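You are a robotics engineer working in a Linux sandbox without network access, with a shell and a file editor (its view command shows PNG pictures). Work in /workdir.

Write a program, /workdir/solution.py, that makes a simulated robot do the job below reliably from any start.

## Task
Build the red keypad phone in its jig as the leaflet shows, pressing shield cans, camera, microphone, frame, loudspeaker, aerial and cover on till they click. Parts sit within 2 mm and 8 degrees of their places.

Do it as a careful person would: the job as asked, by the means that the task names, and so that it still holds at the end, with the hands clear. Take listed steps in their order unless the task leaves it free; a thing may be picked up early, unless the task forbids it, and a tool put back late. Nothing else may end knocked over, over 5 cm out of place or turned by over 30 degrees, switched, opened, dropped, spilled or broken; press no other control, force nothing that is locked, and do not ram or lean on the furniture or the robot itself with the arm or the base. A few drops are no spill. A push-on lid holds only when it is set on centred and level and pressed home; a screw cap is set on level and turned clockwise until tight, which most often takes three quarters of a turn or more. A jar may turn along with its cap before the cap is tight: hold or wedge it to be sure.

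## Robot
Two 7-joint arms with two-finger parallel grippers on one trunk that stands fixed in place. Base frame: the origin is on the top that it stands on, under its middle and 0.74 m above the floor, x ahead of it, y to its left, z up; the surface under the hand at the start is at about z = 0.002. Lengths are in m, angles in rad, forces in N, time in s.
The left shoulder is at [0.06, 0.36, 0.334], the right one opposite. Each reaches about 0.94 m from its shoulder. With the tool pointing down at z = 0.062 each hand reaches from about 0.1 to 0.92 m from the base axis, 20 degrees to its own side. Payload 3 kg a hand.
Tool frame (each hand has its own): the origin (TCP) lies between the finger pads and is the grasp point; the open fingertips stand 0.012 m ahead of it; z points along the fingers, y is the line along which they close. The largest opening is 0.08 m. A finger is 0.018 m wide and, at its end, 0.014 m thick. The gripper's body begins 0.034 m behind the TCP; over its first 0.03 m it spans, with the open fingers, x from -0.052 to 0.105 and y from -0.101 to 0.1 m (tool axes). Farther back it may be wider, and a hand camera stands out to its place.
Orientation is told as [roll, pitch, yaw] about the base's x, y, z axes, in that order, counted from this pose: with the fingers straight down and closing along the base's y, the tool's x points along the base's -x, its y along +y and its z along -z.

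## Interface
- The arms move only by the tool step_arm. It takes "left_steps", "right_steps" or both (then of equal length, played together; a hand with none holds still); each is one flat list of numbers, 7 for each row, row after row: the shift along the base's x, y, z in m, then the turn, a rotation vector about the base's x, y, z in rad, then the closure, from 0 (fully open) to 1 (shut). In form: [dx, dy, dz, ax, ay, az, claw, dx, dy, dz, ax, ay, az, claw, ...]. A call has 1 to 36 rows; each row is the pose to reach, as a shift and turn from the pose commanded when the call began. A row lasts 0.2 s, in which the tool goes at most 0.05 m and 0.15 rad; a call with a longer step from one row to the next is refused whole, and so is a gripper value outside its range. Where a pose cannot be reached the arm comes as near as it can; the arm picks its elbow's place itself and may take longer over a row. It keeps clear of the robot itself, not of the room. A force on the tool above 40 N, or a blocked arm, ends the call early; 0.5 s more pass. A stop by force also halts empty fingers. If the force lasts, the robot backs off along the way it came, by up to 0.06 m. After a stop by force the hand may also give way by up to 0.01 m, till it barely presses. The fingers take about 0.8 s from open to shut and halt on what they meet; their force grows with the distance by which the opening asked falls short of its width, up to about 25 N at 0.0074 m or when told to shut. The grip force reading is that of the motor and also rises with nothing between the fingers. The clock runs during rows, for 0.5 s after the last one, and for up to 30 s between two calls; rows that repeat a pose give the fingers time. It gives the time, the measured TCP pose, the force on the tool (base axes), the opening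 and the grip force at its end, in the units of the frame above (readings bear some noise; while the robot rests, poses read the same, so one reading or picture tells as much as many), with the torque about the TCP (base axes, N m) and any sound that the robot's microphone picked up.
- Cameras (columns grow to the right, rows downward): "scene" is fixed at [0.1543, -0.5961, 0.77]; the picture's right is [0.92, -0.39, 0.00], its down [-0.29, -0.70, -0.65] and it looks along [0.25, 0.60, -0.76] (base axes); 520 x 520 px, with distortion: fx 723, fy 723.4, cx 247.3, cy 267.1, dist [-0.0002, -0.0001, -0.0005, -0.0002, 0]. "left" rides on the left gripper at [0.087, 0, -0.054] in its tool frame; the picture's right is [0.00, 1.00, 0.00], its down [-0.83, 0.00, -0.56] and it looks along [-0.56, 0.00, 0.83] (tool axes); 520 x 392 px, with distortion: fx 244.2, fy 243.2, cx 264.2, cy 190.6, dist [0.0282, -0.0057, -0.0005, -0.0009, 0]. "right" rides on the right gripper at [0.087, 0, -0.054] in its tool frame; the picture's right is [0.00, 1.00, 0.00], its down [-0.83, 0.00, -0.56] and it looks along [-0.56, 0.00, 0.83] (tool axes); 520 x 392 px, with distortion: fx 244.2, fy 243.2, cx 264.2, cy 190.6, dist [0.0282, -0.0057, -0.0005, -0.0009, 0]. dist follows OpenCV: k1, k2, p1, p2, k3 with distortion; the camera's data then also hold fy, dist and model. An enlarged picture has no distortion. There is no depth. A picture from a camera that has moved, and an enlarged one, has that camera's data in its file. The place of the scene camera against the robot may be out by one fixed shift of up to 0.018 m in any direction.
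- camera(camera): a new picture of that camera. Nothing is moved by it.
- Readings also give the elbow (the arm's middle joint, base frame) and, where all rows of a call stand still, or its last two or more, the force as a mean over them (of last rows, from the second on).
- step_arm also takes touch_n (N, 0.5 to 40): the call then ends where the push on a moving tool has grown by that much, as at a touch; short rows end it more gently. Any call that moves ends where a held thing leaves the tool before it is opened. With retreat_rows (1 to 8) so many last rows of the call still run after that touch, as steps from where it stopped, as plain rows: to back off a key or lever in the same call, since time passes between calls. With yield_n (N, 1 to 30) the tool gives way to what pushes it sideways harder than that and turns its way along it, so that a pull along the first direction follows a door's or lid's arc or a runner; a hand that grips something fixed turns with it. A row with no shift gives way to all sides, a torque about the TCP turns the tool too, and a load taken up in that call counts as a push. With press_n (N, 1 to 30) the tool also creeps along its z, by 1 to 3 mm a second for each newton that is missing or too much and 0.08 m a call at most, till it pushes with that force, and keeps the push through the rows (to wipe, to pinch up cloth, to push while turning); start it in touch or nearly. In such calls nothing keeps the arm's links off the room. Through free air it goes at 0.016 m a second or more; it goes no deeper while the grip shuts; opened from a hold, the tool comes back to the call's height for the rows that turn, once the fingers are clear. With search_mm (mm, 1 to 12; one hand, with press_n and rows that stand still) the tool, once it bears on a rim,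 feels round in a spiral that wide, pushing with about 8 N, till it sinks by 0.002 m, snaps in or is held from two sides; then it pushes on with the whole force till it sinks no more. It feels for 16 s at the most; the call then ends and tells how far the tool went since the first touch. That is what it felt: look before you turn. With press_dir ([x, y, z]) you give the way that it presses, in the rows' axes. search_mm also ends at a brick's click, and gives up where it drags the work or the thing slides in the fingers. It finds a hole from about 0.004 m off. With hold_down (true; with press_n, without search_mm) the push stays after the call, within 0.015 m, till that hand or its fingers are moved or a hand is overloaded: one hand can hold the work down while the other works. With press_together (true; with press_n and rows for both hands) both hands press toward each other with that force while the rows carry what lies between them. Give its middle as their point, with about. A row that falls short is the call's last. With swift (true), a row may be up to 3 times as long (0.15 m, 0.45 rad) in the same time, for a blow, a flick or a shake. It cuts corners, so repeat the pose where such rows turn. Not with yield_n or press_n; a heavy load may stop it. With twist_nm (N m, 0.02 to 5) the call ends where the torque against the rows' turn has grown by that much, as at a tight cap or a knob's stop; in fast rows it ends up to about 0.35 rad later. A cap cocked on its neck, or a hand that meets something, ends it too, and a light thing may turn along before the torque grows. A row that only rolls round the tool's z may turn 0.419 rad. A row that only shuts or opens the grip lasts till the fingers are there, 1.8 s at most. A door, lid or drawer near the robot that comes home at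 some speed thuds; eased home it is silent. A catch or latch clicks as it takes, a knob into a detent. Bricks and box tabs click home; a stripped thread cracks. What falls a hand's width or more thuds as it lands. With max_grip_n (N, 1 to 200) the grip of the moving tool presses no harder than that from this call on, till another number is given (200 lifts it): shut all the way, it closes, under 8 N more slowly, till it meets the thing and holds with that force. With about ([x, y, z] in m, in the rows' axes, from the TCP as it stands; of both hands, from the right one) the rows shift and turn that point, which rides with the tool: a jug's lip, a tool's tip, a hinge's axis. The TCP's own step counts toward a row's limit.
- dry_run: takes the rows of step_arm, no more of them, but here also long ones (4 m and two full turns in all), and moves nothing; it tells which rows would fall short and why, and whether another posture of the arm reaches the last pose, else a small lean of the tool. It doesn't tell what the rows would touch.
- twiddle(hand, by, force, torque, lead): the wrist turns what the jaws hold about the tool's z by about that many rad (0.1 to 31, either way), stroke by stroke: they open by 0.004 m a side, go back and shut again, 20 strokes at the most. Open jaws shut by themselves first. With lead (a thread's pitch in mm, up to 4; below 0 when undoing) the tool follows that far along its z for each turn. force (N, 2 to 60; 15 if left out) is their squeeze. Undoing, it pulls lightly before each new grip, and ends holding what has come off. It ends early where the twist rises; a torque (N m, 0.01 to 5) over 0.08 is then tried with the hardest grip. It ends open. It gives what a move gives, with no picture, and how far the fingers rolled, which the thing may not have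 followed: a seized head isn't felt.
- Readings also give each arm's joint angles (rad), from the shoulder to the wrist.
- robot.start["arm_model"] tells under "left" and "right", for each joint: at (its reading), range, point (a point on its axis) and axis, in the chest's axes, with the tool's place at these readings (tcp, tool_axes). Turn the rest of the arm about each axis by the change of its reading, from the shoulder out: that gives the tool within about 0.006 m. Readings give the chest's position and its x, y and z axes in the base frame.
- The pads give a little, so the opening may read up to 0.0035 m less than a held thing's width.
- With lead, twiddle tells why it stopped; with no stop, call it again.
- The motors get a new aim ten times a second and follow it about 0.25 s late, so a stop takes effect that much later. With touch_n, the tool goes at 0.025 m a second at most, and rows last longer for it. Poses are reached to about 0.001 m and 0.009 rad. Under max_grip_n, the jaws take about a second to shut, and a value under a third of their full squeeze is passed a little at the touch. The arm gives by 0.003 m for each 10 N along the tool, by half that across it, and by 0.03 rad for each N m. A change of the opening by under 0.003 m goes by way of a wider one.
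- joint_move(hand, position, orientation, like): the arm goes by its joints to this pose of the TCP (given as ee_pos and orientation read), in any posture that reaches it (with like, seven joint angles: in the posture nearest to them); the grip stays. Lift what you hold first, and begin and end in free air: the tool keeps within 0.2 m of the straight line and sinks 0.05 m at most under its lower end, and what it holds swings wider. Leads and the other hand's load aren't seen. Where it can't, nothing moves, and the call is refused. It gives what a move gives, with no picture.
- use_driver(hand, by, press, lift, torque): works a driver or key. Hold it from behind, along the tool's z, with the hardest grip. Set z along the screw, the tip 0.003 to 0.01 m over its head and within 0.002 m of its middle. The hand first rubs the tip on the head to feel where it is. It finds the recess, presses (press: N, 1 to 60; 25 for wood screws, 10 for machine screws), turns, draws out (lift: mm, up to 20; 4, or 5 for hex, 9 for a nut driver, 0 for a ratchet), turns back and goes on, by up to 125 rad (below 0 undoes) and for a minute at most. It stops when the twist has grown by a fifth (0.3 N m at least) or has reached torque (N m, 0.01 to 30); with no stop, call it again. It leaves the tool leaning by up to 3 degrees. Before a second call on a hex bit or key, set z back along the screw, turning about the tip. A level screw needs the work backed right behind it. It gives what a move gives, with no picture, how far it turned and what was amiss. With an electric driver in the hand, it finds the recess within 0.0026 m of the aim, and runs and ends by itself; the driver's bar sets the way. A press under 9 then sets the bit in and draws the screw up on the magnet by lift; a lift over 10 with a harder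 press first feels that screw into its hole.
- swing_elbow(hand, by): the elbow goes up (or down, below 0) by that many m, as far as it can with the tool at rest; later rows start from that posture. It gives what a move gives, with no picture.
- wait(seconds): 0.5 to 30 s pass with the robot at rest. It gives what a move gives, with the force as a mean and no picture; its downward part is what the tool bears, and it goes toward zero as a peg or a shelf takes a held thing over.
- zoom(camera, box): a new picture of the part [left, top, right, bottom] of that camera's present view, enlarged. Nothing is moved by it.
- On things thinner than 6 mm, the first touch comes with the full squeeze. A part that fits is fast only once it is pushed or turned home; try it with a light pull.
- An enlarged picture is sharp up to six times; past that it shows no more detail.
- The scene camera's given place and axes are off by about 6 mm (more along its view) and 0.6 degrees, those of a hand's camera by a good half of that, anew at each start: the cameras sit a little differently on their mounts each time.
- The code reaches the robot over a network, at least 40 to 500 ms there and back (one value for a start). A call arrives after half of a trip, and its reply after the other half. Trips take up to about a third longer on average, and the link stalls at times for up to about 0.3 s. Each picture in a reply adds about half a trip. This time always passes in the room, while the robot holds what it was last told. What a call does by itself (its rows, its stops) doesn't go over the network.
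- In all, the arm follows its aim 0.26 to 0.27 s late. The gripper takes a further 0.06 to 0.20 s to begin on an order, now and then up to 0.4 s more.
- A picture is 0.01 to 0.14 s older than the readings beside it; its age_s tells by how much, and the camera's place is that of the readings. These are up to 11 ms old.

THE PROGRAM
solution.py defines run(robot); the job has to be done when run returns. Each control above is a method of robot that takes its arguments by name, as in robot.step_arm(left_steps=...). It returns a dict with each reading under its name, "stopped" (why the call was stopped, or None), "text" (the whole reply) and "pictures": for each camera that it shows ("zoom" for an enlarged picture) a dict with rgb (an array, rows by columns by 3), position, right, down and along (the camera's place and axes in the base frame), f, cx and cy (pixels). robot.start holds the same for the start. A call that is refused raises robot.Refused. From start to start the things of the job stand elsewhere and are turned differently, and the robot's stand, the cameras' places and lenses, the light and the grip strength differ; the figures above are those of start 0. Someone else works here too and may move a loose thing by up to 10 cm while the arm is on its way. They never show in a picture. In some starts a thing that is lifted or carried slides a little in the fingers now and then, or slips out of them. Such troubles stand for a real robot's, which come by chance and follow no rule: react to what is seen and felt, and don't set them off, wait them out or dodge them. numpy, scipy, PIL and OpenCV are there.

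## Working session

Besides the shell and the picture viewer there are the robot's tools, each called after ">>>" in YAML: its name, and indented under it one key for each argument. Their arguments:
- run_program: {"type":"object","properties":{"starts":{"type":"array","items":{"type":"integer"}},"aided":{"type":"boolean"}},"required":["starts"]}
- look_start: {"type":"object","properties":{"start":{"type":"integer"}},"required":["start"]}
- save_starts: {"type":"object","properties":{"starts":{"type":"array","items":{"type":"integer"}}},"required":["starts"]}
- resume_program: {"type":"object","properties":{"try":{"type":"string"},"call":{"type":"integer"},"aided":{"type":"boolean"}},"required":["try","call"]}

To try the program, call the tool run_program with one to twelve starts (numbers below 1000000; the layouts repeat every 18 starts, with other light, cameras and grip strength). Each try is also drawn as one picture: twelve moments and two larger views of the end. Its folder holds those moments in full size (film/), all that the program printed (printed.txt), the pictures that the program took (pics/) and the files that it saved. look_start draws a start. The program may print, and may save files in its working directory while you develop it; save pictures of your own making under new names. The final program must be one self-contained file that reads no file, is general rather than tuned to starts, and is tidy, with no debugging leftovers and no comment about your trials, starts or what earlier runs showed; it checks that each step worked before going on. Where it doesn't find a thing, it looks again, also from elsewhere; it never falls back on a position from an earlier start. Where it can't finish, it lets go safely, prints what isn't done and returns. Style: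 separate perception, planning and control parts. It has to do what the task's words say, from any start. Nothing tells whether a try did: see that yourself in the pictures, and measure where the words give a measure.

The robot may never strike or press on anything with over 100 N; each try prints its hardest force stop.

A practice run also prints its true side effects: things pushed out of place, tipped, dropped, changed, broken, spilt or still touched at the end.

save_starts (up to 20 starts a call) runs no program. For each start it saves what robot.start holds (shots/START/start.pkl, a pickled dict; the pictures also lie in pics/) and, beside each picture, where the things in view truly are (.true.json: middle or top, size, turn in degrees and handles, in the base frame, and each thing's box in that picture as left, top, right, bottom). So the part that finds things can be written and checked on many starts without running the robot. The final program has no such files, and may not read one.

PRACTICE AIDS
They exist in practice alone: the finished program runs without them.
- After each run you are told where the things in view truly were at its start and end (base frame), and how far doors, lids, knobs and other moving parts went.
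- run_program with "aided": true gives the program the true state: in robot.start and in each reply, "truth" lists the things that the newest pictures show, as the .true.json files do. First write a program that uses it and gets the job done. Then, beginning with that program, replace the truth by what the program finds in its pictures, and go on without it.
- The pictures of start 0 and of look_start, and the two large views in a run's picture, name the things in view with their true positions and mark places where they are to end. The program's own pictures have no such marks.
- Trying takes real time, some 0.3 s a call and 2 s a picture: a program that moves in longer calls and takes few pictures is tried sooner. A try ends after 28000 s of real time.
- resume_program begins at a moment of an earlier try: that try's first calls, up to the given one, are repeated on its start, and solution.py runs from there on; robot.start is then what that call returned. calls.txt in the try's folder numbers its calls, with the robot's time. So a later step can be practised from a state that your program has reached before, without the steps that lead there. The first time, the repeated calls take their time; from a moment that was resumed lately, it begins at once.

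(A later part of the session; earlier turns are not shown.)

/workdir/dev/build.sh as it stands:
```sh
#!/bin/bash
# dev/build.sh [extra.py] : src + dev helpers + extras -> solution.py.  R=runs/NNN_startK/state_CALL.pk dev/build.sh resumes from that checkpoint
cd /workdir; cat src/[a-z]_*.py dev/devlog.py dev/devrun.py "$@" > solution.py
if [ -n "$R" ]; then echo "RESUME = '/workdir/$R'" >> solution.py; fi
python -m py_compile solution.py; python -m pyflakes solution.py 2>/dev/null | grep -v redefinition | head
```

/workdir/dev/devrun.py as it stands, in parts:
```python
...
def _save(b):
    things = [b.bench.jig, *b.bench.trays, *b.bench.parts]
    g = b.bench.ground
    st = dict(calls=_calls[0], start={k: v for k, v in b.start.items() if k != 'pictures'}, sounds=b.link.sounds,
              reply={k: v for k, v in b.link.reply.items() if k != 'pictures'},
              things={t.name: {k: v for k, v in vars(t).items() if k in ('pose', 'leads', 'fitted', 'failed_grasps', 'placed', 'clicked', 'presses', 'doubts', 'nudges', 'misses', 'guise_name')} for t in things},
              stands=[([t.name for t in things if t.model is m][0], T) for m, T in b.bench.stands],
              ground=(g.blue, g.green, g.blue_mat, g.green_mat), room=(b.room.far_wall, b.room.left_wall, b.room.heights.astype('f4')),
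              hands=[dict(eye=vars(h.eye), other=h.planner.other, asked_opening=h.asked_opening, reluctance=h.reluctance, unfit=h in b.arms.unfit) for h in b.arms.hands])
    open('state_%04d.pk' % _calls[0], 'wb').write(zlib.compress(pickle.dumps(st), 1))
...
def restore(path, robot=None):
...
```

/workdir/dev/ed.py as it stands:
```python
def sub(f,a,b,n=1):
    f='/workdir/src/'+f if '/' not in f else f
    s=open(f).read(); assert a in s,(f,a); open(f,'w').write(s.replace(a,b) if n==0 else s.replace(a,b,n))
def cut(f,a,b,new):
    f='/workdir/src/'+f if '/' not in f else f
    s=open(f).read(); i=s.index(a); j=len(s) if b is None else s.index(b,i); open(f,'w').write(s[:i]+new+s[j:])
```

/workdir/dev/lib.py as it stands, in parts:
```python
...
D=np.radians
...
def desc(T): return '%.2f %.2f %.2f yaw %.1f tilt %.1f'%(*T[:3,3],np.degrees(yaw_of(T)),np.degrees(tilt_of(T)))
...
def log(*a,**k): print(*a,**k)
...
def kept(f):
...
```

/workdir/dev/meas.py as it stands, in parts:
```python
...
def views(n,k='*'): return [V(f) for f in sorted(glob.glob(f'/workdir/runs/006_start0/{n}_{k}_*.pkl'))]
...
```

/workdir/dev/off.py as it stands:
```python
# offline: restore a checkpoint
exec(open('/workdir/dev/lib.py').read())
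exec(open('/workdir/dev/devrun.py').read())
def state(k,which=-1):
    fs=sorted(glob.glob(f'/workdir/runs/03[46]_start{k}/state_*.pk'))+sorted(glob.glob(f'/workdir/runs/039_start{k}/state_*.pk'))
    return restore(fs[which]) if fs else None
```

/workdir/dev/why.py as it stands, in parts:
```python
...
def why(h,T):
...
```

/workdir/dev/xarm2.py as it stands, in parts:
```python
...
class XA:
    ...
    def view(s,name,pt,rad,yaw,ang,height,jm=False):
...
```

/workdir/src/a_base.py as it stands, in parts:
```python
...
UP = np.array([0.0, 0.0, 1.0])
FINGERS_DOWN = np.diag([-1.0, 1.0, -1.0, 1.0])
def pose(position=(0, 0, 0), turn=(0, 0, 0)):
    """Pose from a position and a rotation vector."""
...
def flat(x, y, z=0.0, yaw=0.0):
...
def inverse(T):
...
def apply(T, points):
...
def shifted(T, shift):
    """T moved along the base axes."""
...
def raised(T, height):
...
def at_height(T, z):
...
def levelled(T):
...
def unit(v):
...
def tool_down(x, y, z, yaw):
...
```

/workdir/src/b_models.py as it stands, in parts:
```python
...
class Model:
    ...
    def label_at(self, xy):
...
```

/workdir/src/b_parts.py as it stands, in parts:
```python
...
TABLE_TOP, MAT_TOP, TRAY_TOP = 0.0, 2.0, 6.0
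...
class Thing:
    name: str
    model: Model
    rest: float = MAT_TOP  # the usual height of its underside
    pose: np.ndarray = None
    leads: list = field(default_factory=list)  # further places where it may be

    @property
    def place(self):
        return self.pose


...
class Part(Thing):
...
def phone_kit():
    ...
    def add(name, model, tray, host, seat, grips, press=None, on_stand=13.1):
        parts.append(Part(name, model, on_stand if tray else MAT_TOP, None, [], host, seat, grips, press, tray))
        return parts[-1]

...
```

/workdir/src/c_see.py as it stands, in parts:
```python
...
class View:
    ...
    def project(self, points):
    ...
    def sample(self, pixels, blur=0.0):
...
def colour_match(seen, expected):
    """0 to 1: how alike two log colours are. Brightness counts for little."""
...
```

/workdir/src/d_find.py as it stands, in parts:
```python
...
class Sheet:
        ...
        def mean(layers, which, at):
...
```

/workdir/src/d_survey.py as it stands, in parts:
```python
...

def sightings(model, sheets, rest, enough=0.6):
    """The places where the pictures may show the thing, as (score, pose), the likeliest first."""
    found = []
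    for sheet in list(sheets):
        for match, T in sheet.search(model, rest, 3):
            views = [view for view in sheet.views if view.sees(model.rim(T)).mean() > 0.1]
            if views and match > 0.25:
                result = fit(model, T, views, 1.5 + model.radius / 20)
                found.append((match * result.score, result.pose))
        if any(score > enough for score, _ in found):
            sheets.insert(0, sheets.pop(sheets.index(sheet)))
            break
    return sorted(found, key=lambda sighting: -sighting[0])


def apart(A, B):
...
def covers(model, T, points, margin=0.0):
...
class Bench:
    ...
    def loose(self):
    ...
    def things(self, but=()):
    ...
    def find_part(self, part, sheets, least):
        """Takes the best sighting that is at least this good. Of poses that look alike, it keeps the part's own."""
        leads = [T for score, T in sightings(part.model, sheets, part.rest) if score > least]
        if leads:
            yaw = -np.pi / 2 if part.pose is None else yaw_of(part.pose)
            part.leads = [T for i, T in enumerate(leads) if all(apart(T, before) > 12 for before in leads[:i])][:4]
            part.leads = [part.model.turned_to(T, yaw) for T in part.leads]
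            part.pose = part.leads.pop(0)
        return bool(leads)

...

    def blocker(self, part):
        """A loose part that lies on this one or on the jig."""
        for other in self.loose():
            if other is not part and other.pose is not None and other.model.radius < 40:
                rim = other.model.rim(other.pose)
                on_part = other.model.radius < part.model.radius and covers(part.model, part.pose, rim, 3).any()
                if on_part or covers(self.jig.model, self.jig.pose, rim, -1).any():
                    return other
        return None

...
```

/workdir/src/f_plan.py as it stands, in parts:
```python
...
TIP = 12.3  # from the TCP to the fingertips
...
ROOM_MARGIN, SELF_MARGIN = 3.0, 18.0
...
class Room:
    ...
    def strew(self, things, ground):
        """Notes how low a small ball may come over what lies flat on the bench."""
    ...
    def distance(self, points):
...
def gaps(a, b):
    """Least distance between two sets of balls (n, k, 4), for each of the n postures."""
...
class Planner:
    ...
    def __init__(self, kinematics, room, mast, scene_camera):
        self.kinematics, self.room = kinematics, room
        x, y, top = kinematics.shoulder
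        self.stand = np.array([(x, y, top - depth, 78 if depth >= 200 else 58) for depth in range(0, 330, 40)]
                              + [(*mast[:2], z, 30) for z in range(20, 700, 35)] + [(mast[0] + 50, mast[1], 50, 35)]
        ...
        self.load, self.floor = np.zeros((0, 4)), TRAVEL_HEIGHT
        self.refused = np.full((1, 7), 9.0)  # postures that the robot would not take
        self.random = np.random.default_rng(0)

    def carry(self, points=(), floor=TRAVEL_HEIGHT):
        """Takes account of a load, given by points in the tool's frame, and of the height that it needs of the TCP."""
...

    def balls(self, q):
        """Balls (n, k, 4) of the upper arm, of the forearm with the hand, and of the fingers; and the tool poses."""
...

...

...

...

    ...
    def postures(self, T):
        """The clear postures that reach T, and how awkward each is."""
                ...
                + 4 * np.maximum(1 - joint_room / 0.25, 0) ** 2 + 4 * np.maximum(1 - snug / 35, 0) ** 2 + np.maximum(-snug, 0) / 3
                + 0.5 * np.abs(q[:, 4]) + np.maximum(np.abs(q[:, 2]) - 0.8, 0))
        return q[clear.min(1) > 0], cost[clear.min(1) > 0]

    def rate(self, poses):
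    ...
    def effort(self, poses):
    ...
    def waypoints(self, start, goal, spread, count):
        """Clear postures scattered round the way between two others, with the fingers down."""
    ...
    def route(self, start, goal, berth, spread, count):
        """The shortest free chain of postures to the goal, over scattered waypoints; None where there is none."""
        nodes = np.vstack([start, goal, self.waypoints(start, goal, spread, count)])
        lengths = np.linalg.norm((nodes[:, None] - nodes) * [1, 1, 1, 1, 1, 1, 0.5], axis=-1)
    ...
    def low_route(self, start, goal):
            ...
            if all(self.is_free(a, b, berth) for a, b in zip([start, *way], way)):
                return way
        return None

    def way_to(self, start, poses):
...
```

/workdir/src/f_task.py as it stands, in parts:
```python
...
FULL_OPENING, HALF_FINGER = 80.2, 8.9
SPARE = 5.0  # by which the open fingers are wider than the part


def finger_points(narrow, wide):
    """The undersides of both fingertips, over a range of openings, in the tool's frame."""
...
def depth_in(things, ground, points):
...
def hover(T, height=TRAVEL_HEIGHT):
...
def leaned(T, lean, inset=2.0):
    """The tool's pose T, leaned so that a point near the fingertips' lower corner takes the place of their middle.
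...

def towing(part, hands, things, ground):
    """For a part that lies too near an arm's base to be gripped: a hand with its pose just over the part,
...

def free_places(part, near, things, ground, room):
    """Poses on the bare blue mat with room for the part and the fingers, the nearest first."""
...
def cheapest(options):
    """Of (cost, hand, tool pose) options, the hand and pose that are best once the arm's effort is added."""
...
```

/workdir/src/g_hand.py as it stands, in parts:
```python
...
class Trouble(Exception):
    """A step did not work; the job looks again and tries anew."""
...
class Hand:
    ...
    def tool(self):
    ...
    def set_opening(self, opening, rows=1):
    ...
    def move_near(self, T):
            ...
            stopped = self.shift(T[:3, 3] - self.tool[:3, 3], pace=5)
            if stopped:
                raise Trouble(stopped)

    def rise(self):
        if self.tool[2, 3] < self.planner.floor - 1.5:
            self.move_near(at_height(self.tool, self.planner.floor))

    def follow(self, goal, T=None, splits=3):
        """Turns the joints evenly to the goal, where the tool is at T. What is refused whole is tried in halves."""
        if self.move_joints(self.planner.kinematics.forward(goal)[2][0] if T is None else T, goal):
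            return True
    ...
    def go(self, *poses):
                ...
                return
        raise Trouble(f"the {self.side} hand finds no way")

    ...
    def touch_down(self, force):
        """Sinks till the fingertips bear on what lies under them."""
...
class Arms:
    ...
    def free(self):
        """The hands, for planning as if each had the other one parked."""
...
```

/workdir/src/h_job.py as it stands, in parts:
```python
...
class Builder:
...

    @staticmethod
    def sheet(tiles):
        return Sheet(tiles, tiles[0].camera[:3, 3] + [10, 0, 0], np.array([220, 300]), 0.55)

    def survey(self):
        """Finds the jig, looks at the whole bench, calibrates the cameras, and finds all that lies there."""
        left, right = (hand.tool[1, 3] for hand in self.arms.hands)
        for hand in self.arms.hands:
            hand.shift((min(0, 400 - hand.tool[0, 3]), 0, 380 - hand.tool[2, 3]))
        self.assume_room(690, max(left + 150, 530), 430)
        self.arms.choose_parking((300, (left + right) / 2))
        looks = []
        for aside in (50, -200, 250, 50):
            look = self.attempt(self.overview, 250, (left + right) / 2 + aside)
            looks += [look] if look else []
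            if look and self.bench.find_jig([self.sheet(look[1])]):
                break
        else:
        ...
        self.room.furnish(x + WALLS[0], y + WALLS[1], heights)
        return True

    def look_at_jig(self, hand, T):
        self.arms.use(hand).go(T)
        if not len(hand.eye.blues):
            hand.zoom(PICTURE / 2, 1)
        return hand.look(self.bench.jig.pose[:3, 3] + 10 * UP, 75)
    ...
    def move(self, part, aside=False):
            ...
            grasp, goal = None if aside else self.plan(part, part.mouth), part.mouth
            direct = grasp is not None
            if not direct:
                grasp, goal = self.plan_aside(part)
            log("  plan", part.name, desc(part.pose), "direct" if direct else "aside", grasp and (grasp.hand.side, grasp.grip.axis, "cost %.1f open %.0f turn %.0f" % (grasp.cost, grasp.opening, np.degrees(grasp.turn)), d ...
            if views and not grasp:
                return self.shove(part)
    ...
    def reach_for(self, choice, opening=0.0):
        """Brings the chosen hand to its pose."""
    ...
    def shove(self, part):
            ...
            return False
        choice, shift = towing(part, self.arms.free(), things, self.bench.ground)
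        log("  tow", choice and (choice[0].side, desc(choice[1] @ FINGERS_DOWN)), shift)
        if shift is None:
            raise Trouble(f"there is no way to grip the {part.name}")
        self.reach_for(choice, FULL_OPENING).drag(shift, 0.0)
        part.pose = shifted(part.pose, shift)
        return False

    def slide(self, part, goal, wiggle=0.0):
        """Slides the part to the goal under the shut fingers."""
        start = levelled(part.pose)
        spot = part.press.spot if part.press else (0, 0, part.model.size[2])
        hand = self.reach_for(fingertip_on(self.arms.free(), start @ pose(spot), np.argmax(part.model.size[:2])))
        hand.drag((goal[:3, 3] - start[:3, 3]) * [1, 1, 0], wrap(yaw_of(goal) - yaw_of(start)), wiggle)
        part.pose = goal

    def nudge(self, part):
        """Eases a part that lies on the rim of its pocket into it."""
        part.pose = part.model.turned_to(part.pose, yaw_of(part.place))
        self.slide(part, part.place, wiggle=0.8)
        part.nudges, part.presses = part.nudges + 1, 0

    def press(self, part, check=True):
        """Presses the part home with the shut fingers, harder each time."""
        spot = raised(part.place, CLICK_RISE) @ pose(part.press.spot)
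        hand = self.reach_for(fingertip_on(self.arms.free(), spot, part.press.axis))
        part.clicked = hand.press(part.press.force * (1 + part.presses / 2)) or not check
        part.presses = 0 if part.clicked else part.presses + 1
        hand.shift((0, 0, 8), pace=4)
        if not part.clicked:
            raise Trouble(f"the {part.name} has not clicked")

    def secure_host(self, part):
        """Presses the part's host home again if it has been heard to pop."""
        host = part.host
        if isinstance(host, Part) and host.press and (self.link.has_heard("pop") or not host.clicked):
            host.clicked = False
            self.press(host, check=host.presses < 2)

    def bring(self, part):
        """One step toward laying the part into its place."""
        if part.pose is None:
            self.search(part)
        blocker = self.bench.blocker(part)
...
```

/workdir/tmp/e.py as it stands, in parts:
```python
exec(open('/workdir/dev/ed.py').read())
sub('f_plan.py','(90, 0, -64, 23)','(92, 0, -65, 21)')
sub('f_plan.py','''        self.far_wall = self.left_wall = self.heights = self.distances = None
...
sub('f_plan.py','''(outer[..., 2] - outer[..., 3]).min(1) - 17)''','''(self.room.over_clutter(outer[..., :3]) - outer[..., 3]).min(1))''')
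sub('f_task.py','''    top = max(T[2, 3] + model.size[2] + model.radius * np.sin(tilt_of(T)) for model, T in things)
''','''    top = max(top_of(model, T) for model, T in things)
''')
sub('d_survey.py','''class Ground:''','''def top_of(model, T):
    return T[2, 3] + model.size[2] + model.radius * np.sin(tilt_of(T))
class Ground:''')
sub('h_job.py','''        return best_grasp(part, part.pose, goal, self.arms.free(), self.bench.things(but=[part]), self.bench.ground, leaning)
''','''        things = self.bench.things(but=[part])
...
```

```bash
cd /workdir && python - <<'E'
exec(open('dev/ed.py').read())
# planner: awkward poses and visited postures
sub('f_plan.py',"""        self.refused = np.full((1, 7), 9.0)  # postures that the robot would not take
""","""        self.refused = np.full((1, 7), 9.0)  # postures that the robot would not take
        self.missed = []  # tool poses to which the arm did not get
        self.visited = []  # postures that it has come through
""")
sub('f_plan.py',"""                + 0.5 * np.abs(q[:, 4]) + np.maximum(np.abs(q[:, 2]) - 0.8, 0))
""","""                + 0.5 * np.abs(q[:, 4]) + np.maximum(np.abs(q[:, 2]) - 0.8, 0))
        cost += sum(12 for missed in self.missed if np.all(np.abs(missed - T) < [0.15, 0.15, 0.15, 10]))
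""")
sub('f_plan.py',"nodes = np.vstack([start, goal, self.waypoints(start, goal, spread, count)])",
 "nodes = np.vstack([start, goal, *self.visited[:count // 2], self.waypoints(start, goal, spread, count)])")
sub('f_plan.py',"""            if way:
                return way
""","""            if way:
                self.visited = [*way[::-1], start, *self.visited[:30]]
                return way
""")
sub('f_plan.py',"78 if depth >= 200","80 if depth >= 200")
sub('g_hand.py',"""            if stopped:
                raise Trouble(stopped)

    def rise""","""            if stopped:
                raise Trouble(stopped)
            if np.linalg.norm(T[:3, 3] - self.tool[:3, 3]) > 2.5:
                self.give_up(T)

    def give_up(self, T):
        self.planner.missed.append(T)
        raise Trouble(f"the {self.side} hand does not get there")

    def rise""")
sub('g_hand.py',"""        raise Trouble(f"the {self.side} hand finds no way")""","""        self.give_up(poses[0])""")
sub('g_hand.py',"""                break
        return True

    def steady_tool""","""                return True
        if np.abs(self.tool - T)[:3, 3].max() > 1.3:
            self.give_up(T)
        return True

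    def steady_tool""")
cut('f_task.py',"def towing(","def free_places(",'''def from_base(hands, T):
    """The level way to T from the nearest arm's base."""
    return min(((T[:3, 3] - hand.planner.kinematics.shoulder) * [1, 1, 0] for hand in hands), key=np.linalg.norm)


def raking(part, hands, things, ground):
    """For a part that lies too near an arm's base: a hand, and its pose with one of the open fingers beside the part.

    Closing the fingers then draws the part away from the base.
    """
    middle, foot = part.pose[:3, 3], part.model.rim(raised(part.pose, 0.8))
    sweep, options = finger_points(part.model.size[:2].max(), FULL_OPENING)[::3], []
    for turn in np.radians(range(-75, 76, 15)):
        along = apply(flat(0, 0, 0, turn), unit(from_base(hands, part.pose)))
        spot = middle + along * (((foot - middle) @ along).min() - 2.5)
        if all(depth_in(things, ground, foot + gone * along) < 0 for gone in (8, 16, 24)):
            for side, lean in itertools.product((-1, 1), (0, -0.3, 0.6, 0.77)):
                T = tool_down(*spot + (TIP + 1.5) * UP, np.arctan2(along[1], along[0]) - side * np.pi / 2)
                T = leaned(T, lean, inset=0) @ pose((0, side * FULL_OPENING / 2, 0))
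                if depth_in(things, ground, apply(T, sweep)) < -1:
                    options += [(hand.reluctance + abs(lean) + 3 * abs(turn), hand, T) for hand in hands]
    return cheapest(options)


def hauling(tray, stands, away, hands, things, ground):
    """For drawing a tray away from an arm's base by one of its empty pedestals: a hand with its pose, and the shift."""
    rim = tray.model.rim(raised(tray.pose, -3))
    others = [(model, T) for model, T in things if not covers(tray.model, tray.pose, T[:3, 3], -10)]
    for turn in (0, 0.4, -0.4, 0.8, -0.8):
        shift = HAUL * apply(flat(0, 0, 0, turn), away)
        if all(depth_in(others, ground, rim + share * shift) < 0 and hands[0].planner.is_open(rim + share * shift)
               for share in (0.6, 1.2)):
            options = [(hand.reluctance + apart(T, tray.pose) / 20, hand, at_height(T @ tool_down(0, 0, 0, yaw), TRAY_TOP + 2 + TIP))
                       for _, T in stands for hand in hands for yaw in np.arange(4) * np.pi / 2]
            return cheapest([option for option in options if option[1].planner.effort([shifted(option[2], shift)]) < 15]), shift
    return None, None


''')
sub('f_task.py',"SPARE = 5.0  # by which the open fingers are wider than the part\n","SPARE = 5.0  # by which the open fingers are wider than the part\nNEAR_BASE = 150.0  # nearer than this to an arm's base, a part is hard to grip\nHAUL = 32.0  # how far a tray may be drawn out\n")
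sub('f_plan.py',"""    def balls(self, q):""","""    def is_open(self, points):
        \"\"\"Whether nothing tall stands at the points.\"\"\"
        balls = np.c_[points, np.zeros(len(points))][None]
        return self.room.distance(points).min() > 0 and gaps(balls, self.stand).min() > 0

    def balls(self, q):""")
cut('h_job.py',"        choice, shift = towing(","    def slide(",'''        raise Trouble(f"there is no way to grip the {part.name}")

    def draw_out(self, part):
        """Gets a part away from an arm's base, with its tray if it stands on one. False if there is no way to."""
        hands, tray = self.arms.free(), part.tray
        away = from_base(hands, part.pose)
        if np.linalg.norm(away) > NEAR_BASE:
            return False
        if self.bench.stands_on_tray(part):
            return not tray.hauled and self.haul(tray, unit(away))
        choice = raking(part, hands, self.bench.things(but=[part]), self.bench.ground)
        log("  rake", choice and (choice[0].side, desc(choice[1] @ FINGERS_DOWN)))
        if choice:
            hand = self.reach_for(choice, FULL_OPENING)
            hand.touch_down(1)
            hand.set_opening(2 * part.model.radius, rows=16)
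            hand.set_opening(2 * part.model.radius + 8)
            hand.shift((0, 0, 10), pace=4)
            along = unit((hand.tool[:3, 3] - part.pose[:3, 3]) @ hand.tool[:3, 1] * hand.tool[:3, 1])
            part.pose = shifted(part.pose, (FULL_OPENING / 2 - part.model.radius - 2.5) * along)
        return bool(choice)

    def haul(self, tray, away):
        """Draws the tray out by one of its empty pedestals. False if there is no way to."""
        stands = [(model, T) for model, T in self.bench.stands if model.radius < 20 and covers(tray.model, tray.pose, T[:3, 3])]
        choice, shift = hauling(tray, stands, away, self.arms.free(), self.bench.things(but=[tray]), self.bench.ground)
        log("  haul", choice and (choice[0].side, desc(choice[1] @ FINGERS_DOWN)), shift)
        if choice:
            tray.hauled = True
            hand = self.reach_for(choice, 28)
            hand.set_opening(0, rows=8)
            log("   pedestal", hand.opening)
            before = hand.tool
            hand.shift(shift, pace=2)
            self.bench.move_with_load(tray, shifted(tray.pose, (hand.tool - before)[:3, 3] * [1, 1, 0]))
            hand.set_opening(28)
            hand.shift((0, 0, 15), pace=5)
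        return bool(choice)

''')
sub('h_job.py',"""            direct = grasp is not None
            if not direct:
""","""            direct = grasp is not None
            if views and not direct and not aside and self.draw_out(part):
                return False
            if not direct:
""")
sub('b_parts.py',"""    leads: list = field(default_factory=list)  # further places where it may be
""","""    leads: list = field(default_factory=list)  # further places where it may be
    hauled: bool = False
""")
sub('b_parts.py',"parts.append(Part(name, model, on_stand if tray else MAT_TOP, None, [], host, seat, grips, press, tray))",
 "parts.append(Part(name, model, on_stand if tray else MAT_TOP, host=host, seat=seat, grips=grips, press=press, tray=tray))")
sub('d_survey.py',"""    def blocker(self, part):""","""    @staticmethod
    def stands_on_tray(part):
        tray = part.tray
        return (tray is not None and tray.pose is not None and abs(part.pose[2, 3] - part.rest) < 2
                and covers(tray.model, tray.pose, part.pose[:3, 3]))

    def move_with_load(self, carrier, T):
        \"\"\"Notes that a tray or the jig has gone to T, and with it all that lies on it.\"\"\"
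        def moved_on(place):
            return T @ inverse(carrier.pose) @ place if covers(carrier.model, carrier.pose, place[:3, 3]) else place

        self.stands = [(model, moved_on(place)) for model, place in self.stands]
        for part in self.parts:
            part.pose = None if part.pose is None else moved_on(part.pose)
        carrier.pose = T

    def blocker(self, part):""")
sub('d_survey.py','''def sightings(model, sheets, rest, enough=0.6):
    """The places where the pictures may show the thing, as (score, pose), the likeliest first."""''','''def is_marking(model, T, view, others):
    """Whether what looks like the thing at T has rather the colours that another one bears there."""
    points = apply(T, model.face_points)
    seen = view.sample(view.project(points)[None], 1.0)[0]
    own = colour_match(seen, model.colours[model.face_owners]).mean()
    for other, place in others:
        labels = other.label_at(apply(inverse(place), points))
        if other.radius > model.radius and np.mean(colour_match(seen, other.colours[labels]) * other.known[labels]) > own + 0.05:
            return True
    return False


def sightings(model, sheets, rest, enough=0.6, others=()):
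    """The places where the pictures may show the thing, as (score, pose), the likeliest first."""''')
sub('d_survey.py',"found.append((match * result.score, result.pose))","found.append((match * result.score / (1 + 2 * is_marking(model, result.pose, views[0], others)), result.pose))")
sub('d_survey.py',"leads = [T for score, T in sightings(part.model, sheets, part.rest) if score > least]",
 "leads = [T for score, T in sightings(part.model, sheets, part.rest, others=self.things(but=[part])) if score > least]")
sub('dev/devrun.py',"'guise_name')","'guise_name', 'hauled')")
E
dev/build.sh; cat dev/lib.py | head -50; ls runs/045_start11 | sed -n 10,50p | tr '\n' ' '
```

```text
import glob,pickle,sys,time
for f in sorted(glob.glob('/workdir/src/[a-z]_*.py')): exec(compile(open(f).read(),f,'exec'))
from PIL import Image
sys.path.insert(0,'/workdir/dev')
from mont import mont
np.set_printoptions(suppress=True,linewidth=170,precision=2)
D=np.radians
def eye0():
    e=Eye(); e.mount=NOMINAL_MOUNT@pose((.78,.56,-4.66),np.array([-1.54,-3.38,2.88])/1000); return e
def loadview(f,eye,bias=(-1.04,-.63,-.15,1.08e-3,.69e-3,-.21e-3)):
    p=pickle.load(open(f,'rb')); C=np.eye(4); C[:3,:3]=Rotation.from_matrix(np.array([p['right'],p['down'],p['along']]).T).as_matrix(); C[:3,3]=np.array(p['position'])*1000
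    b=np.array(bias); C[:3,:3]=pose(turn=-b[3:])[:3,:3]@C[:3,:3]; C[:3,3]-=b[:3]
    v=View(p,eye,C@inverse(NOMINAL_MOUNT),1000*p.get('width',.08)); v.name=f.split('/')[-1]; return v
def rgb(v,g=1): return (255*(np.clip(np.exp(v.image)-20,0,255)/255)**(1/g)).astype('u1')
def overlay(v,items,g=1,cover=()):
    im=rgb(v,g).copy()
    for m,T in items:
        t=Trace(m,T,v,.6,cover); o,w=t.nearest(.25)
        for u,wi in zip(t.pixels,w): cv2.circle(im,(int(u[0]*16),int(u[1]*16)),18,(0,255,0) if wi>.4 else (255,0,255),-1,cv2.LINE_AA,4)
    return im
def desc(T): return '%.2f %.2f %.2f yaw %.1f tilt %.1f'%(*T[:3,3],np.degrees(yaw_of(T)),np.degrees(tilt_of(T)))
def loadv2(f,eye):
    p=pickle.load(open(f,'rb')); v=View(p,eye,p['tool'],1000*p['width']); v.name=f.split('/')[-1]; return v
def ortho(v,T,x0,x1,y0,y1,z,res=.1):
    g=np.mgrid[y1:y0:-res,x0:x1:res]; P=apply(T,np.dstack([g[1],g[0],np.full(g[0].shape,z)])); px=v.project(P)
    ok=np.all((px>0)&(px<PICTURE-1),-1); return v.sample(px),ok
def log(*a,**k): print(*a,**k)
NAMES={'front shell':'shell','keypad':'keypad','display':'display','earpiece':'earpiece','circuit board':'board','vibration motor':'motor','earphone jack':'jack','torch module':'torch','sim card':'sim','phone battery':'battery','large shield can':'lcan','small shield can':'scan','phone camera':'camera','microphone':'microphone','inner frame':'frame','round loudspeaker':'speaker','aerial':'aerial','back cover':'cover'}
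def survey(k):
    s=pickle.load(open(f'/workdir/surveys/{k}.pkl','rb')); eyes={'left':Eye(),'right':Eye()}
    s['V']=[]
    for st in s['st']:
        e=eyes[st['side']]; e.balance(st['views'][4]['rgb']); s['V'].append([View(d,e,d['tool'],1000*d['width']) for d in st['views']])
    return s
def sheet_rgb(sh,g=1): 
    im=np.clip(np.exp(sh.image)-20,0,255)*sh.valid[...,None]; return np.ascontiguousarray(np.uint8(255*(im/255)**(1/g)).transpose(1,0,2)[::-1,::-1])
def truth_poses(s):
    out={}
    for n,t in s['truth'].items():
        if n in NAMES: out[NAMES[n]]=flat(t['centre'][0]*1000,t['centre'][1]*1000,t['foot_top_z'][0]*1000,D(t['yaw']))
    return out
M=dict(shell=shell_model(),earpiece=earpiece_model(),display=display_model(),keypad=keypad_model(),board=board_model(),scan=can_model(15,13,2.6),lcan=can_model(24,20,2.6),microphone=microphone_model(),camera=camera_model(),frame=frame_model(),aerial=aerial_model(),motor=motor_model(),speaker=loudspeaker_model(),sim=sim_model(),torch=torch_model(),jack=jack_model(),battery=battery_model(),cover=cover_model())
SHORT=dict(zip(['front shell','earpiece','display','keypad','circuit board','small shield can','large shield can','microphone','camera','inner frame','aerial','vibration motor','loudspeaker','SIM card','torch','earphone jack','battery','back cover'],M))
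def keep(*a,**k): pass
def kept(f):
    d=pickle.load(open(f,'rb')); vs=[]
    for v in d['views']:
        e=Eye(); e.mount=v['mount']; e.focal_gain=v['gain']; vs.append(View(dict(v,rgb=cv2.imdecode(v['jpg'],1)),e,v['tool'],v['opening']))
    d['views']=vs; return d
010_found_earpiece.pkl 011_held_earpiece.pkl 012_held_earpiece.pkl 013_set_earpiece.pkl 014_steep_SIM_card.pkl 015_found_SIM_card.pkl 016_found_SIM_card.pkl 017_steep_SIM_card.pkl 018_found_SIM_card.pkl 019_found_SIM_card.pkl 020_found_SIM_card.pkl 021_found_SIM_card.pkl 022_steep_SIM_card.pkl 023_found_SIM_card.pkl 024_found_SIM_card.pkl 025_steep_SIM_card.pkl 026_found_SIM_card.pkl 027_found_SIM_card.pkl 028_found_SIM_card.pkl 029_found_SIM_card.pkl 030_found_SIM_card.pkl 031_found_SIM_card.pkl 032_found_SIM_card.pkl 033_found_SIM_card.pkl 034_steep_SIM_card.pkl 035_found_SIM_card.pkl 036_found_SIM_card.pkl 037_found_SIM_card.pkl 038_steep_SIM_card.pkl 039_found_SIM_card.pkl 040_found_SIM_card.pkl 041_found_SIM_card.pkl 042_found_SIM_card.pkl 043_found_SIM_card.pkl 044_found_SIM_card.pkl 045_found_SIM_card.pkl 046_held_SIM_card.pkl 047_held_SIM_card.pkl 048_found_display.pkl 049_held_display.pkl 050_held_display.pkl 
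```

```bash
cd /workdir && grep -n "SIM\|display" runs/045_start11/printed.txt | cut -c1-150 | sed -n '1,8p;40,70p'; cat > tmp/t9.py <<'E'
exec(open('/workdir/dev/off.py').read()); exec(open('/workdir/dev/why.py').read())
b=restore(sorted(glob.glob('runs/045_start11/state_*'))[2])
P={p.name:p for p in b.bench.parts}; sim=P['SIM card']; print(desc(sim.pose),[desc(T) for T in sim.leads],desc(P['display'].pose))
for f in sorted(glob.glob('runs/045_start11/*found_SIM*'))[::3]:
    d=kept(f); print(f[-25:],desc(d['result']),is_marking(sim.model,d['result'],d['views'][0],b.bench.things(but=[sim])),is_marking(sim.model,at_height(levelled(d['result']),13.1),d['views'][0],b.bench.things(but=[sim])))
# hauling and raking
b=restore('runs/045_start4/state_0842.pk'); p=b.bench.loose()[0]; print(p.name,desc(p.pose),desc(p.tray.pose))
b.room.strew(b.bench.things(),b.bench.ground)
tray=p.tray; hands=b.arms.free()
stands=[(m,T) for m,T in b.bench.stands if m.radius<20 and covers(tray.model,tray.pose,T[:3,3])]; print([desc(T) for m,T in stands])
c,s=hauling(tray,stands,unit(from_base(hands,p.pose)),hands,b.bench.things(but=[tray]),b.bench.ground); print(c and (c[0].side,desc(c[1]@FINGERS_DOWN),why(*c)),s)
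b=restore('runs/045_start7/state_0440.pk')
p=b.bench.loose()[0]; hands=b.arms.free()
for xy in ((142.06,275.84),(155,270),(160,260)):
    p.pose=flat(*xy,0,D(-143.4)); things=b.bench.things(but=[p]); b.room.strew(things,b.bench.ground)
    t=time.time(); c=raking(p,hands,things,b.bench.ground); print(np.linalg.norm(from_base(hands,p.pose)),c and (c[0].side,desc(c[1]@FINGERS_DOWN),why(*c),c[0].planner.effort([c[1]])),time.time()-t)
E
python tmp/t9.py
```

```text
38:== display clock 296.5
39: -- try display true [261 260  15] yaw -110.0 tilt 0 call 246 real 303
40:  plan SIM card 243.45 266.42 13.10 yaw -19.4 tilt 0.0 aside None
43:  plan SIM card 243.45 266.42 13.10 yaw -19.4 tilt 0.0 aside None
46:  plan SIM card 243.45 266.42 13.10 yaw -19.4 tilt 0.0 aside None
49:  plan SIM card 243.76 266.76 17.44 yaw 160.5 tilt 9.5 aside ('left', 1, 'cost 10.4 open 31 turn 0', '-5.00 -2.03 10.11 yaw 0.0 tilt 9.5')
52:the SIM card is not in the fingers
53: -- try display true [261 260  15] yaw -109.0 tilt 0 call 276 real 339
141:  plan SIM card 243.55 267.11 14.51 yaw -17.0 tilt 8.0 aside None
144:  plan SIM card 243.55 267.11 14.51 yaw -17.0 tilt 8.0 aside None
147:  plan SIM card 244.09 266.12 17.42 yaw 162.2 tilt 9.8 aside ('left', 1, 'cost 14.5 open 31 turn 0', '-5.00 -2.09 10.07 yaw 0.0 tilt 9.8')
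150:the SIM card is not in the fingers
151: -- try display true [262 261  15] yaw -109.0 tilt 0 call 437 real 651
152:  plan SIM card 244.09 266.12 17.42 yaw 162.2 tilt 9.8 aside ('left', 0, 'cost 15.1 open 21 turn 0', '0.00 1.61 11.59 yaw -90.0 tilt 9.8')
155:  plan SIM card 244.09 266.12 17.42 yaw 162.2 tilt 9.8 aside ('left', 0, 'cost 15.1 open 21 turn 0', '0.00 1.61 11.59 yaw -90.0 tilt 9.8')
158:  plan SIM card 244.91 266.86 11.09 yaw 72.0 tilt 22.1 aside None
160:there is no way to grip the SIM card
161: -- try display true [262 261  15] yaw -109.0 tilt 0 call 452 real 701
162:  plan SIM card 244.91 266.86 11.09 yaw 72.0 tilt 22.1 aside None
165:  plan SIM card 244.91 266.86 11.09 yaw 72.0 tilt 22.1 aside None
168:  plan SIM card 244.91 266.86 11.09 yaw 72.0 tilt 22.1 aside None
171:  plan SIM card 183.32 -183.97 13.10 yaw -112.3 tilt 0.0 aside ('right', 1, 'cost 8.6 open 30 turn 0', '0.00 0.00 11.10 yaw 0.0 tilt 0.0')
174:  plan SIM card 184.05 -184.09 13.10 yaw -112.3 tilt 0.0 aside ('right', 1, 'cost 7.1 open 30 turn 0', '0.00 0.00 11.10 yaw 0.0 tilt 0.0')
180: -- try display true [262 261  15] yaw -109.0 tilt 0 call 527 real 794
181:  plan display 261.16 260.72 13.10 yaw -109.9 tilt 0.0 direct ('right', 1, 'cost 6.5 open 64 turn 0', '0.00 0.00 13.00 yaw 180.0 tilt 0.0')
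184:  plan display 261.53 261.45 13.10 yaw -108.9 tilt 0.0 direct ('right', 1, 'cost 6.5 open 64 turn 0', '0.00 0.00 13.00 yaw 180.0 tilt 0.0')
191:   RESULT display [0.08 0.06 0.06] [ 0.03 -0.21  0.21] misfit 0.16 0.15 sup 0.93 like 0.99
382:== SIM card clock 1566.5
383: -- try SIM card true [360 185   2] yaw 3.0 tilt 0 call 1065 real 1234
384:  plan SIM card 360.23 185.15 4.93 yaw 0.1 tilt 3.0 direct ('right', 1, 'cost 4.5 open 30 turn 0', '0.00 0.00 11.10 yaw 180.0 tilt 0.0')
387:  plan SIM card 359.79 184.41 2.34 yaw 2.5 tilt 2.8 direct ('right', 1, 'cost 4.8 open 30 turn 0', '0.00 0.00 12.30 yaw 180.0 tilt 0.0')
396:   RESULT SIM card [-0.23  0.37  0.1 ] [0.3  0.15 0.84] misfit 0.53 0.18 sup 0.76 like 0.98
243.45 266.42 13.10 yaw -19.4 tilt 0.0 ['184.32 -184.51 13.10 yaw -112.4 tilt 0.0'] 261.16 260.72 13.10 yaw -109.9 tilt 0.0
11/015_found_SIM_card.pkl 243.52 266.67 15.57 yaw -18.7 tilt 9.7 True True
11/019_found_SIM_card.pkl 243.62 267.13 15.08 yaw -19.3 tilt 4.7 True True
11/023_found_SIM_card.pkl 243.20 267.05 15.05 yaw 162.5 tilt 6.4 True True
11/027_found_SIM_card.pkl 243.79 266.96 14.91 yaw -19.2 tilt 4.3 True True
11/030_found_SIM_card.pkl 242.70 266.73 15.47 yaw 162.8 tilt 6.4 True True
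11/033_found_SIM_card.pkl 243.45 266.24 17.18 yaw 157.6 tilt 20.7 True True
11/037_found_SIM_card.pkl 243.54 266.06 16.43 yaw 161.3 tilt 4.1 True True
11/041_found_SIM_card.pkl 244.91 266.86 11.09 yaw 72.0 tilt 22.1 True True
11/044_found_SIM_card.pkl 244.11 266.28 16.22 yaw 161.1 tilt 3.1 True True
microphone 146.89 262.25 13.10 yaw -75.9 tilt 0.0 164.72 193.88 2.00 yaw -75.1 tilt 0.0
['192.85 269.84 10.40 yaw -75.2 tilt 0.0', '216.63 178.79 10.70 yaw -74.9 tilt 0.0']
('left', '216.63 178.79 20.30 yaw 105.1 tilt 0.0', (np.float64(34.095115401437496), ' q [ 0.1  0.6  1.   2.9  1.3 -0.5  1.5]')) [ 21.24 -23.94   0.  ]
117.66079813502638 None 0.9159839153289795
130.98756065157923 ('left', '151.89 247.50 16.53 yaw -13.4 tilt 44.1', (np.float64(5.056337896383194), 'room 5 q [-0.7 -1.6  2.   2.8  1.5  2.  -0.7]'), np.float64(6.420223007060565)) 0.6289362907409668
141.54031410652715 ('left', '162.21 236.99 16.53 yaw 0.1 tilt 44.1', (np.float64(2.108179227050133), 'room 2 q [ 1.6 -1.6 -2.2  2.8 -1.4  1.6  1.3]'), np.float64(4.984525046085343)) 0.6673493385314941
```

```bash
cd /workdir && cat > tmp/t9.py <<'E'
exec(open('/workdir/dev/off.py').read()); exec(open('/workdir/dev/why.py').read())
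b=restore('runs/045_start7/state_0440.pk')
p=b.bench.loose()[0]; hands=b.arms.free()
p.pose=flat(142.06,275.84,0,D(-143.4)); things=b.bench.things(but=[p]); b.room.strew(things,b.bench.ground)
middle, foot = p.pose[:3, 3], p.model.rim(raised(p.pose, 0.8)); away=unit(from_base(hands,p.pose)); out=[]
for turn in [*range(-85,-49,5),*range(50,86,5)]:
    along=apply(flat(0,0,0,D(turn)),away); spot=middle+along*(((foot-middle)@along).min()-2)
    for side,lean in itertools.product((-1,1),(-.3,.7,.77,.8,.83)):
        T = tool_down(*spot + (TIP + 1.5) * UP, np.arctan2(along[1], along[0]) - side * np.pi / 2)
        T = leaned(T, lean, inset=0) @ pose((0, side * FULL_OPENING / 2, 0))
        P=hands[0].planner; q=P.kinematics.postures(T)
        if len(q):
            inner,outer,fingers,tools=P.balls(q[:1]); hand=np.concatenate([outer[:,5:],fingers],1)[0]
            g=np.linalg.norm(hand[:,None,:3]-P.stand[0,:9,:3],axis=-1)-hand[:,3:]-P.stand[0,:9,3]-SELF_MARGIN
            m,w=why(hands[0],T); out.append((round(m,1),turn,side,lean,'ball',hand[g.min(1).argmin()].round(), np.unravel_index(g.argmin(),g.shape),w))
for o in sorted(out,key=lambda o:-o[0])[:12]: print(*o)
E
python tmp/t9.py
```

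```text
2.5 -60 -1 0.83 ball [151. 295.  16.  11.] (np.int64(21), np.int64(8)) room 3 stand 3 q [ 1.7 -1.6 -2.2  2.8 -1.4  1.8  1.2]
2.5 60 1 0.83 ball [123. 268.  16.  11.] (np.int64(17), np.int64(8)) room 3 stand 3 q [-0.1 -1.6  2.2  2.8  1.4  1.8 -1.2]
1.9 65 1 0.83 ball [161. 294. 128.  21.] (np.int64(9), np.int64(5)) room 3 stand 2 mast 2 q [-0.6 -1.   2.2  2.9  1.1  1.2 -1. ]
1.4 -65 -1 0.83 ball [124. 258. 128.  21.] (np.int64(9), np.int64(5)) room 2 stand 1 q [ 0.9  0.3 -0.1  2.9  0.5  0.8 -0.1]
1.1 60 1 0.8 ball [161. 296. 128.  21.] (np.int64(9), np.int64(5)) room 5 stand 1 mast 4 q [-0.5 -1.   2.2  2.9  1.   1.1 -1. ]
1.0 55 1 0.83 ball [122. 269.  16.  11.] (np.int64(17), np.int64(8)) room 3 stand 1 mast 4 q [-0.4 -1.2  2.2  2.9  1.1  1.3 -1.1]
0.9 -55 -1 0.83 ball [149. 296.  16.  11.] (np.int64(21), np.int64(8)) room 2 stand 1 q [ 0.6  0.3  0.   2.9  0.5  0.7 -0.1]
0.8 -60 -1 0.8 ball [122. 258. 128.  21.] (np.int64(9), np.int64(5)) room 5 stand 1 q [ 0.8  0.3 -0.1  3.   0.5  0.7 -0.1]
0.6 55 1 0.8 ball [122. 270.  16.  11.] (np.int64(17), np.int64(8)) room 5 stand 1 mast 9 q [-0.3 -1.3  2.1  2.9  1.2  1.4 -1.2]
0.5 -55 -1 0.8 ball [148. 296.  16.  11.] (np.int64(21), np.int64(8)) room 5 stand 0 q [ 0.6  0.3  0.1  3.   0.5  0.7 -0.1]
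0.2 55 1 0.77 ball [122. 270.  17.  11.] (np.int64(17), np.int64(8)) room 6 stand 0 q [-0.3 -1.2  2.1  2.9  1.3  1.3 -1.2]
0.1 -55 -1 0.77 ball [148. 296.  17.  11.] (np.int64(21), np.int64(8)) room 7 stand 0 q [ 0.6  0.3  0.1  3.   0.5  0.7 -0.1]
```

```bash
cd /workdir && python - <<'E'
exec(open('dev/ed.py').read())
sub('f_task.py',"""    for turn in np.radians(range(-75, 76, 15)):
        along = apply(flat(0, 0, 0, turn), unit(from_base(hands, part.pose)))
        spot = middle + along * (((foot - middle) @ along).min() - 2.5)
""","""    away = unit(from_base(hands, part.pose))
    for turn, outward in itertools.product(np.radians(range(-72, 73, 12)), (0, 2, 4)):
        along = apply(flat(0, 0, 0, turn), away)
        spot = middle + outward * away + along * (((foot - middle - outward * away) @ along).min() - 2)
""")
sub('f_task.py',"(0, -0.3, 0.6, 0.77)):","(0, -0.3, 0.6, 0.8)):")
sub('f_task.py',"abs(lean) + 3 * abs(turn), hand, T)","abs(lean) + 3 * abs(turn) + outward, hand, T)")
E
cat > tmp/t9.py <<'E'
exec(open('/workdir/dev/off.py').read()); exec(open('/workdir/dev/why.py').read())
b=restore('runs/045_start7/state_0440.pk')
p=b.bench.loose()[0]; hands=b.arms.free()
for xy in ((142.06,275.84),(155,270),(160,260)):
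    p.pose=flat(*xy,0,D(-143.4)); things=b.bench.things(but=[p]); b.room.strew(things,b.bench.ground)
    t=time.time(); c=raking(p,hands,things,b.bench.ground); print(np.linalg.norm(from_base(hands,p.pose)),c and (c[0].side,desc(c[1]@FINGERS_DOWN),why(*c),c[0].planner.effort([c[1]]),c[0].planner.effort([hover(c[1]),c[1]])),time.time()-t)
E
python tmp/t9.py
```

```text
117.66079813502638 ('left', '138.36 252.86 16.45 yaw -15.6 tilt 45.8', (np.float64(0.7528610260797706), 'room 5 stand 1 q [ 0.8  0.3 -0.1  3.   0.5  0.7 -0.1]'), np.float64(12.658308974757176), np.float64(11.008754675285974)) 2.8018572330474854
130.98756065157923 ('left', '152.21 246.91 16.45 yaw -13.4 tilt 45.8', (np.float64(2.883527966015908), 'room 3 mast 5 q [-0.8 -1.4  2.   2.8  1.4  1.9 -0.7]'), np.float64(4.903120094502468), np.float64(4.812086428580519)) 2.1064326763153076
141.54031410652715 ('left', '151.69 237.83 16.45 yaw -26.9 tilt 45.8', (np.float64(3.2101074865783232), 'room 3 q [-0.6 -1.6  2.   2.8  1.5  2.1 -0.8]'), np.float64(4.151961043695456), np.float64(3.5761807350816524)) 2.1165730953216553
```

```bash
cd /workdir && dev/build.sh
```

```text
(no output)
```

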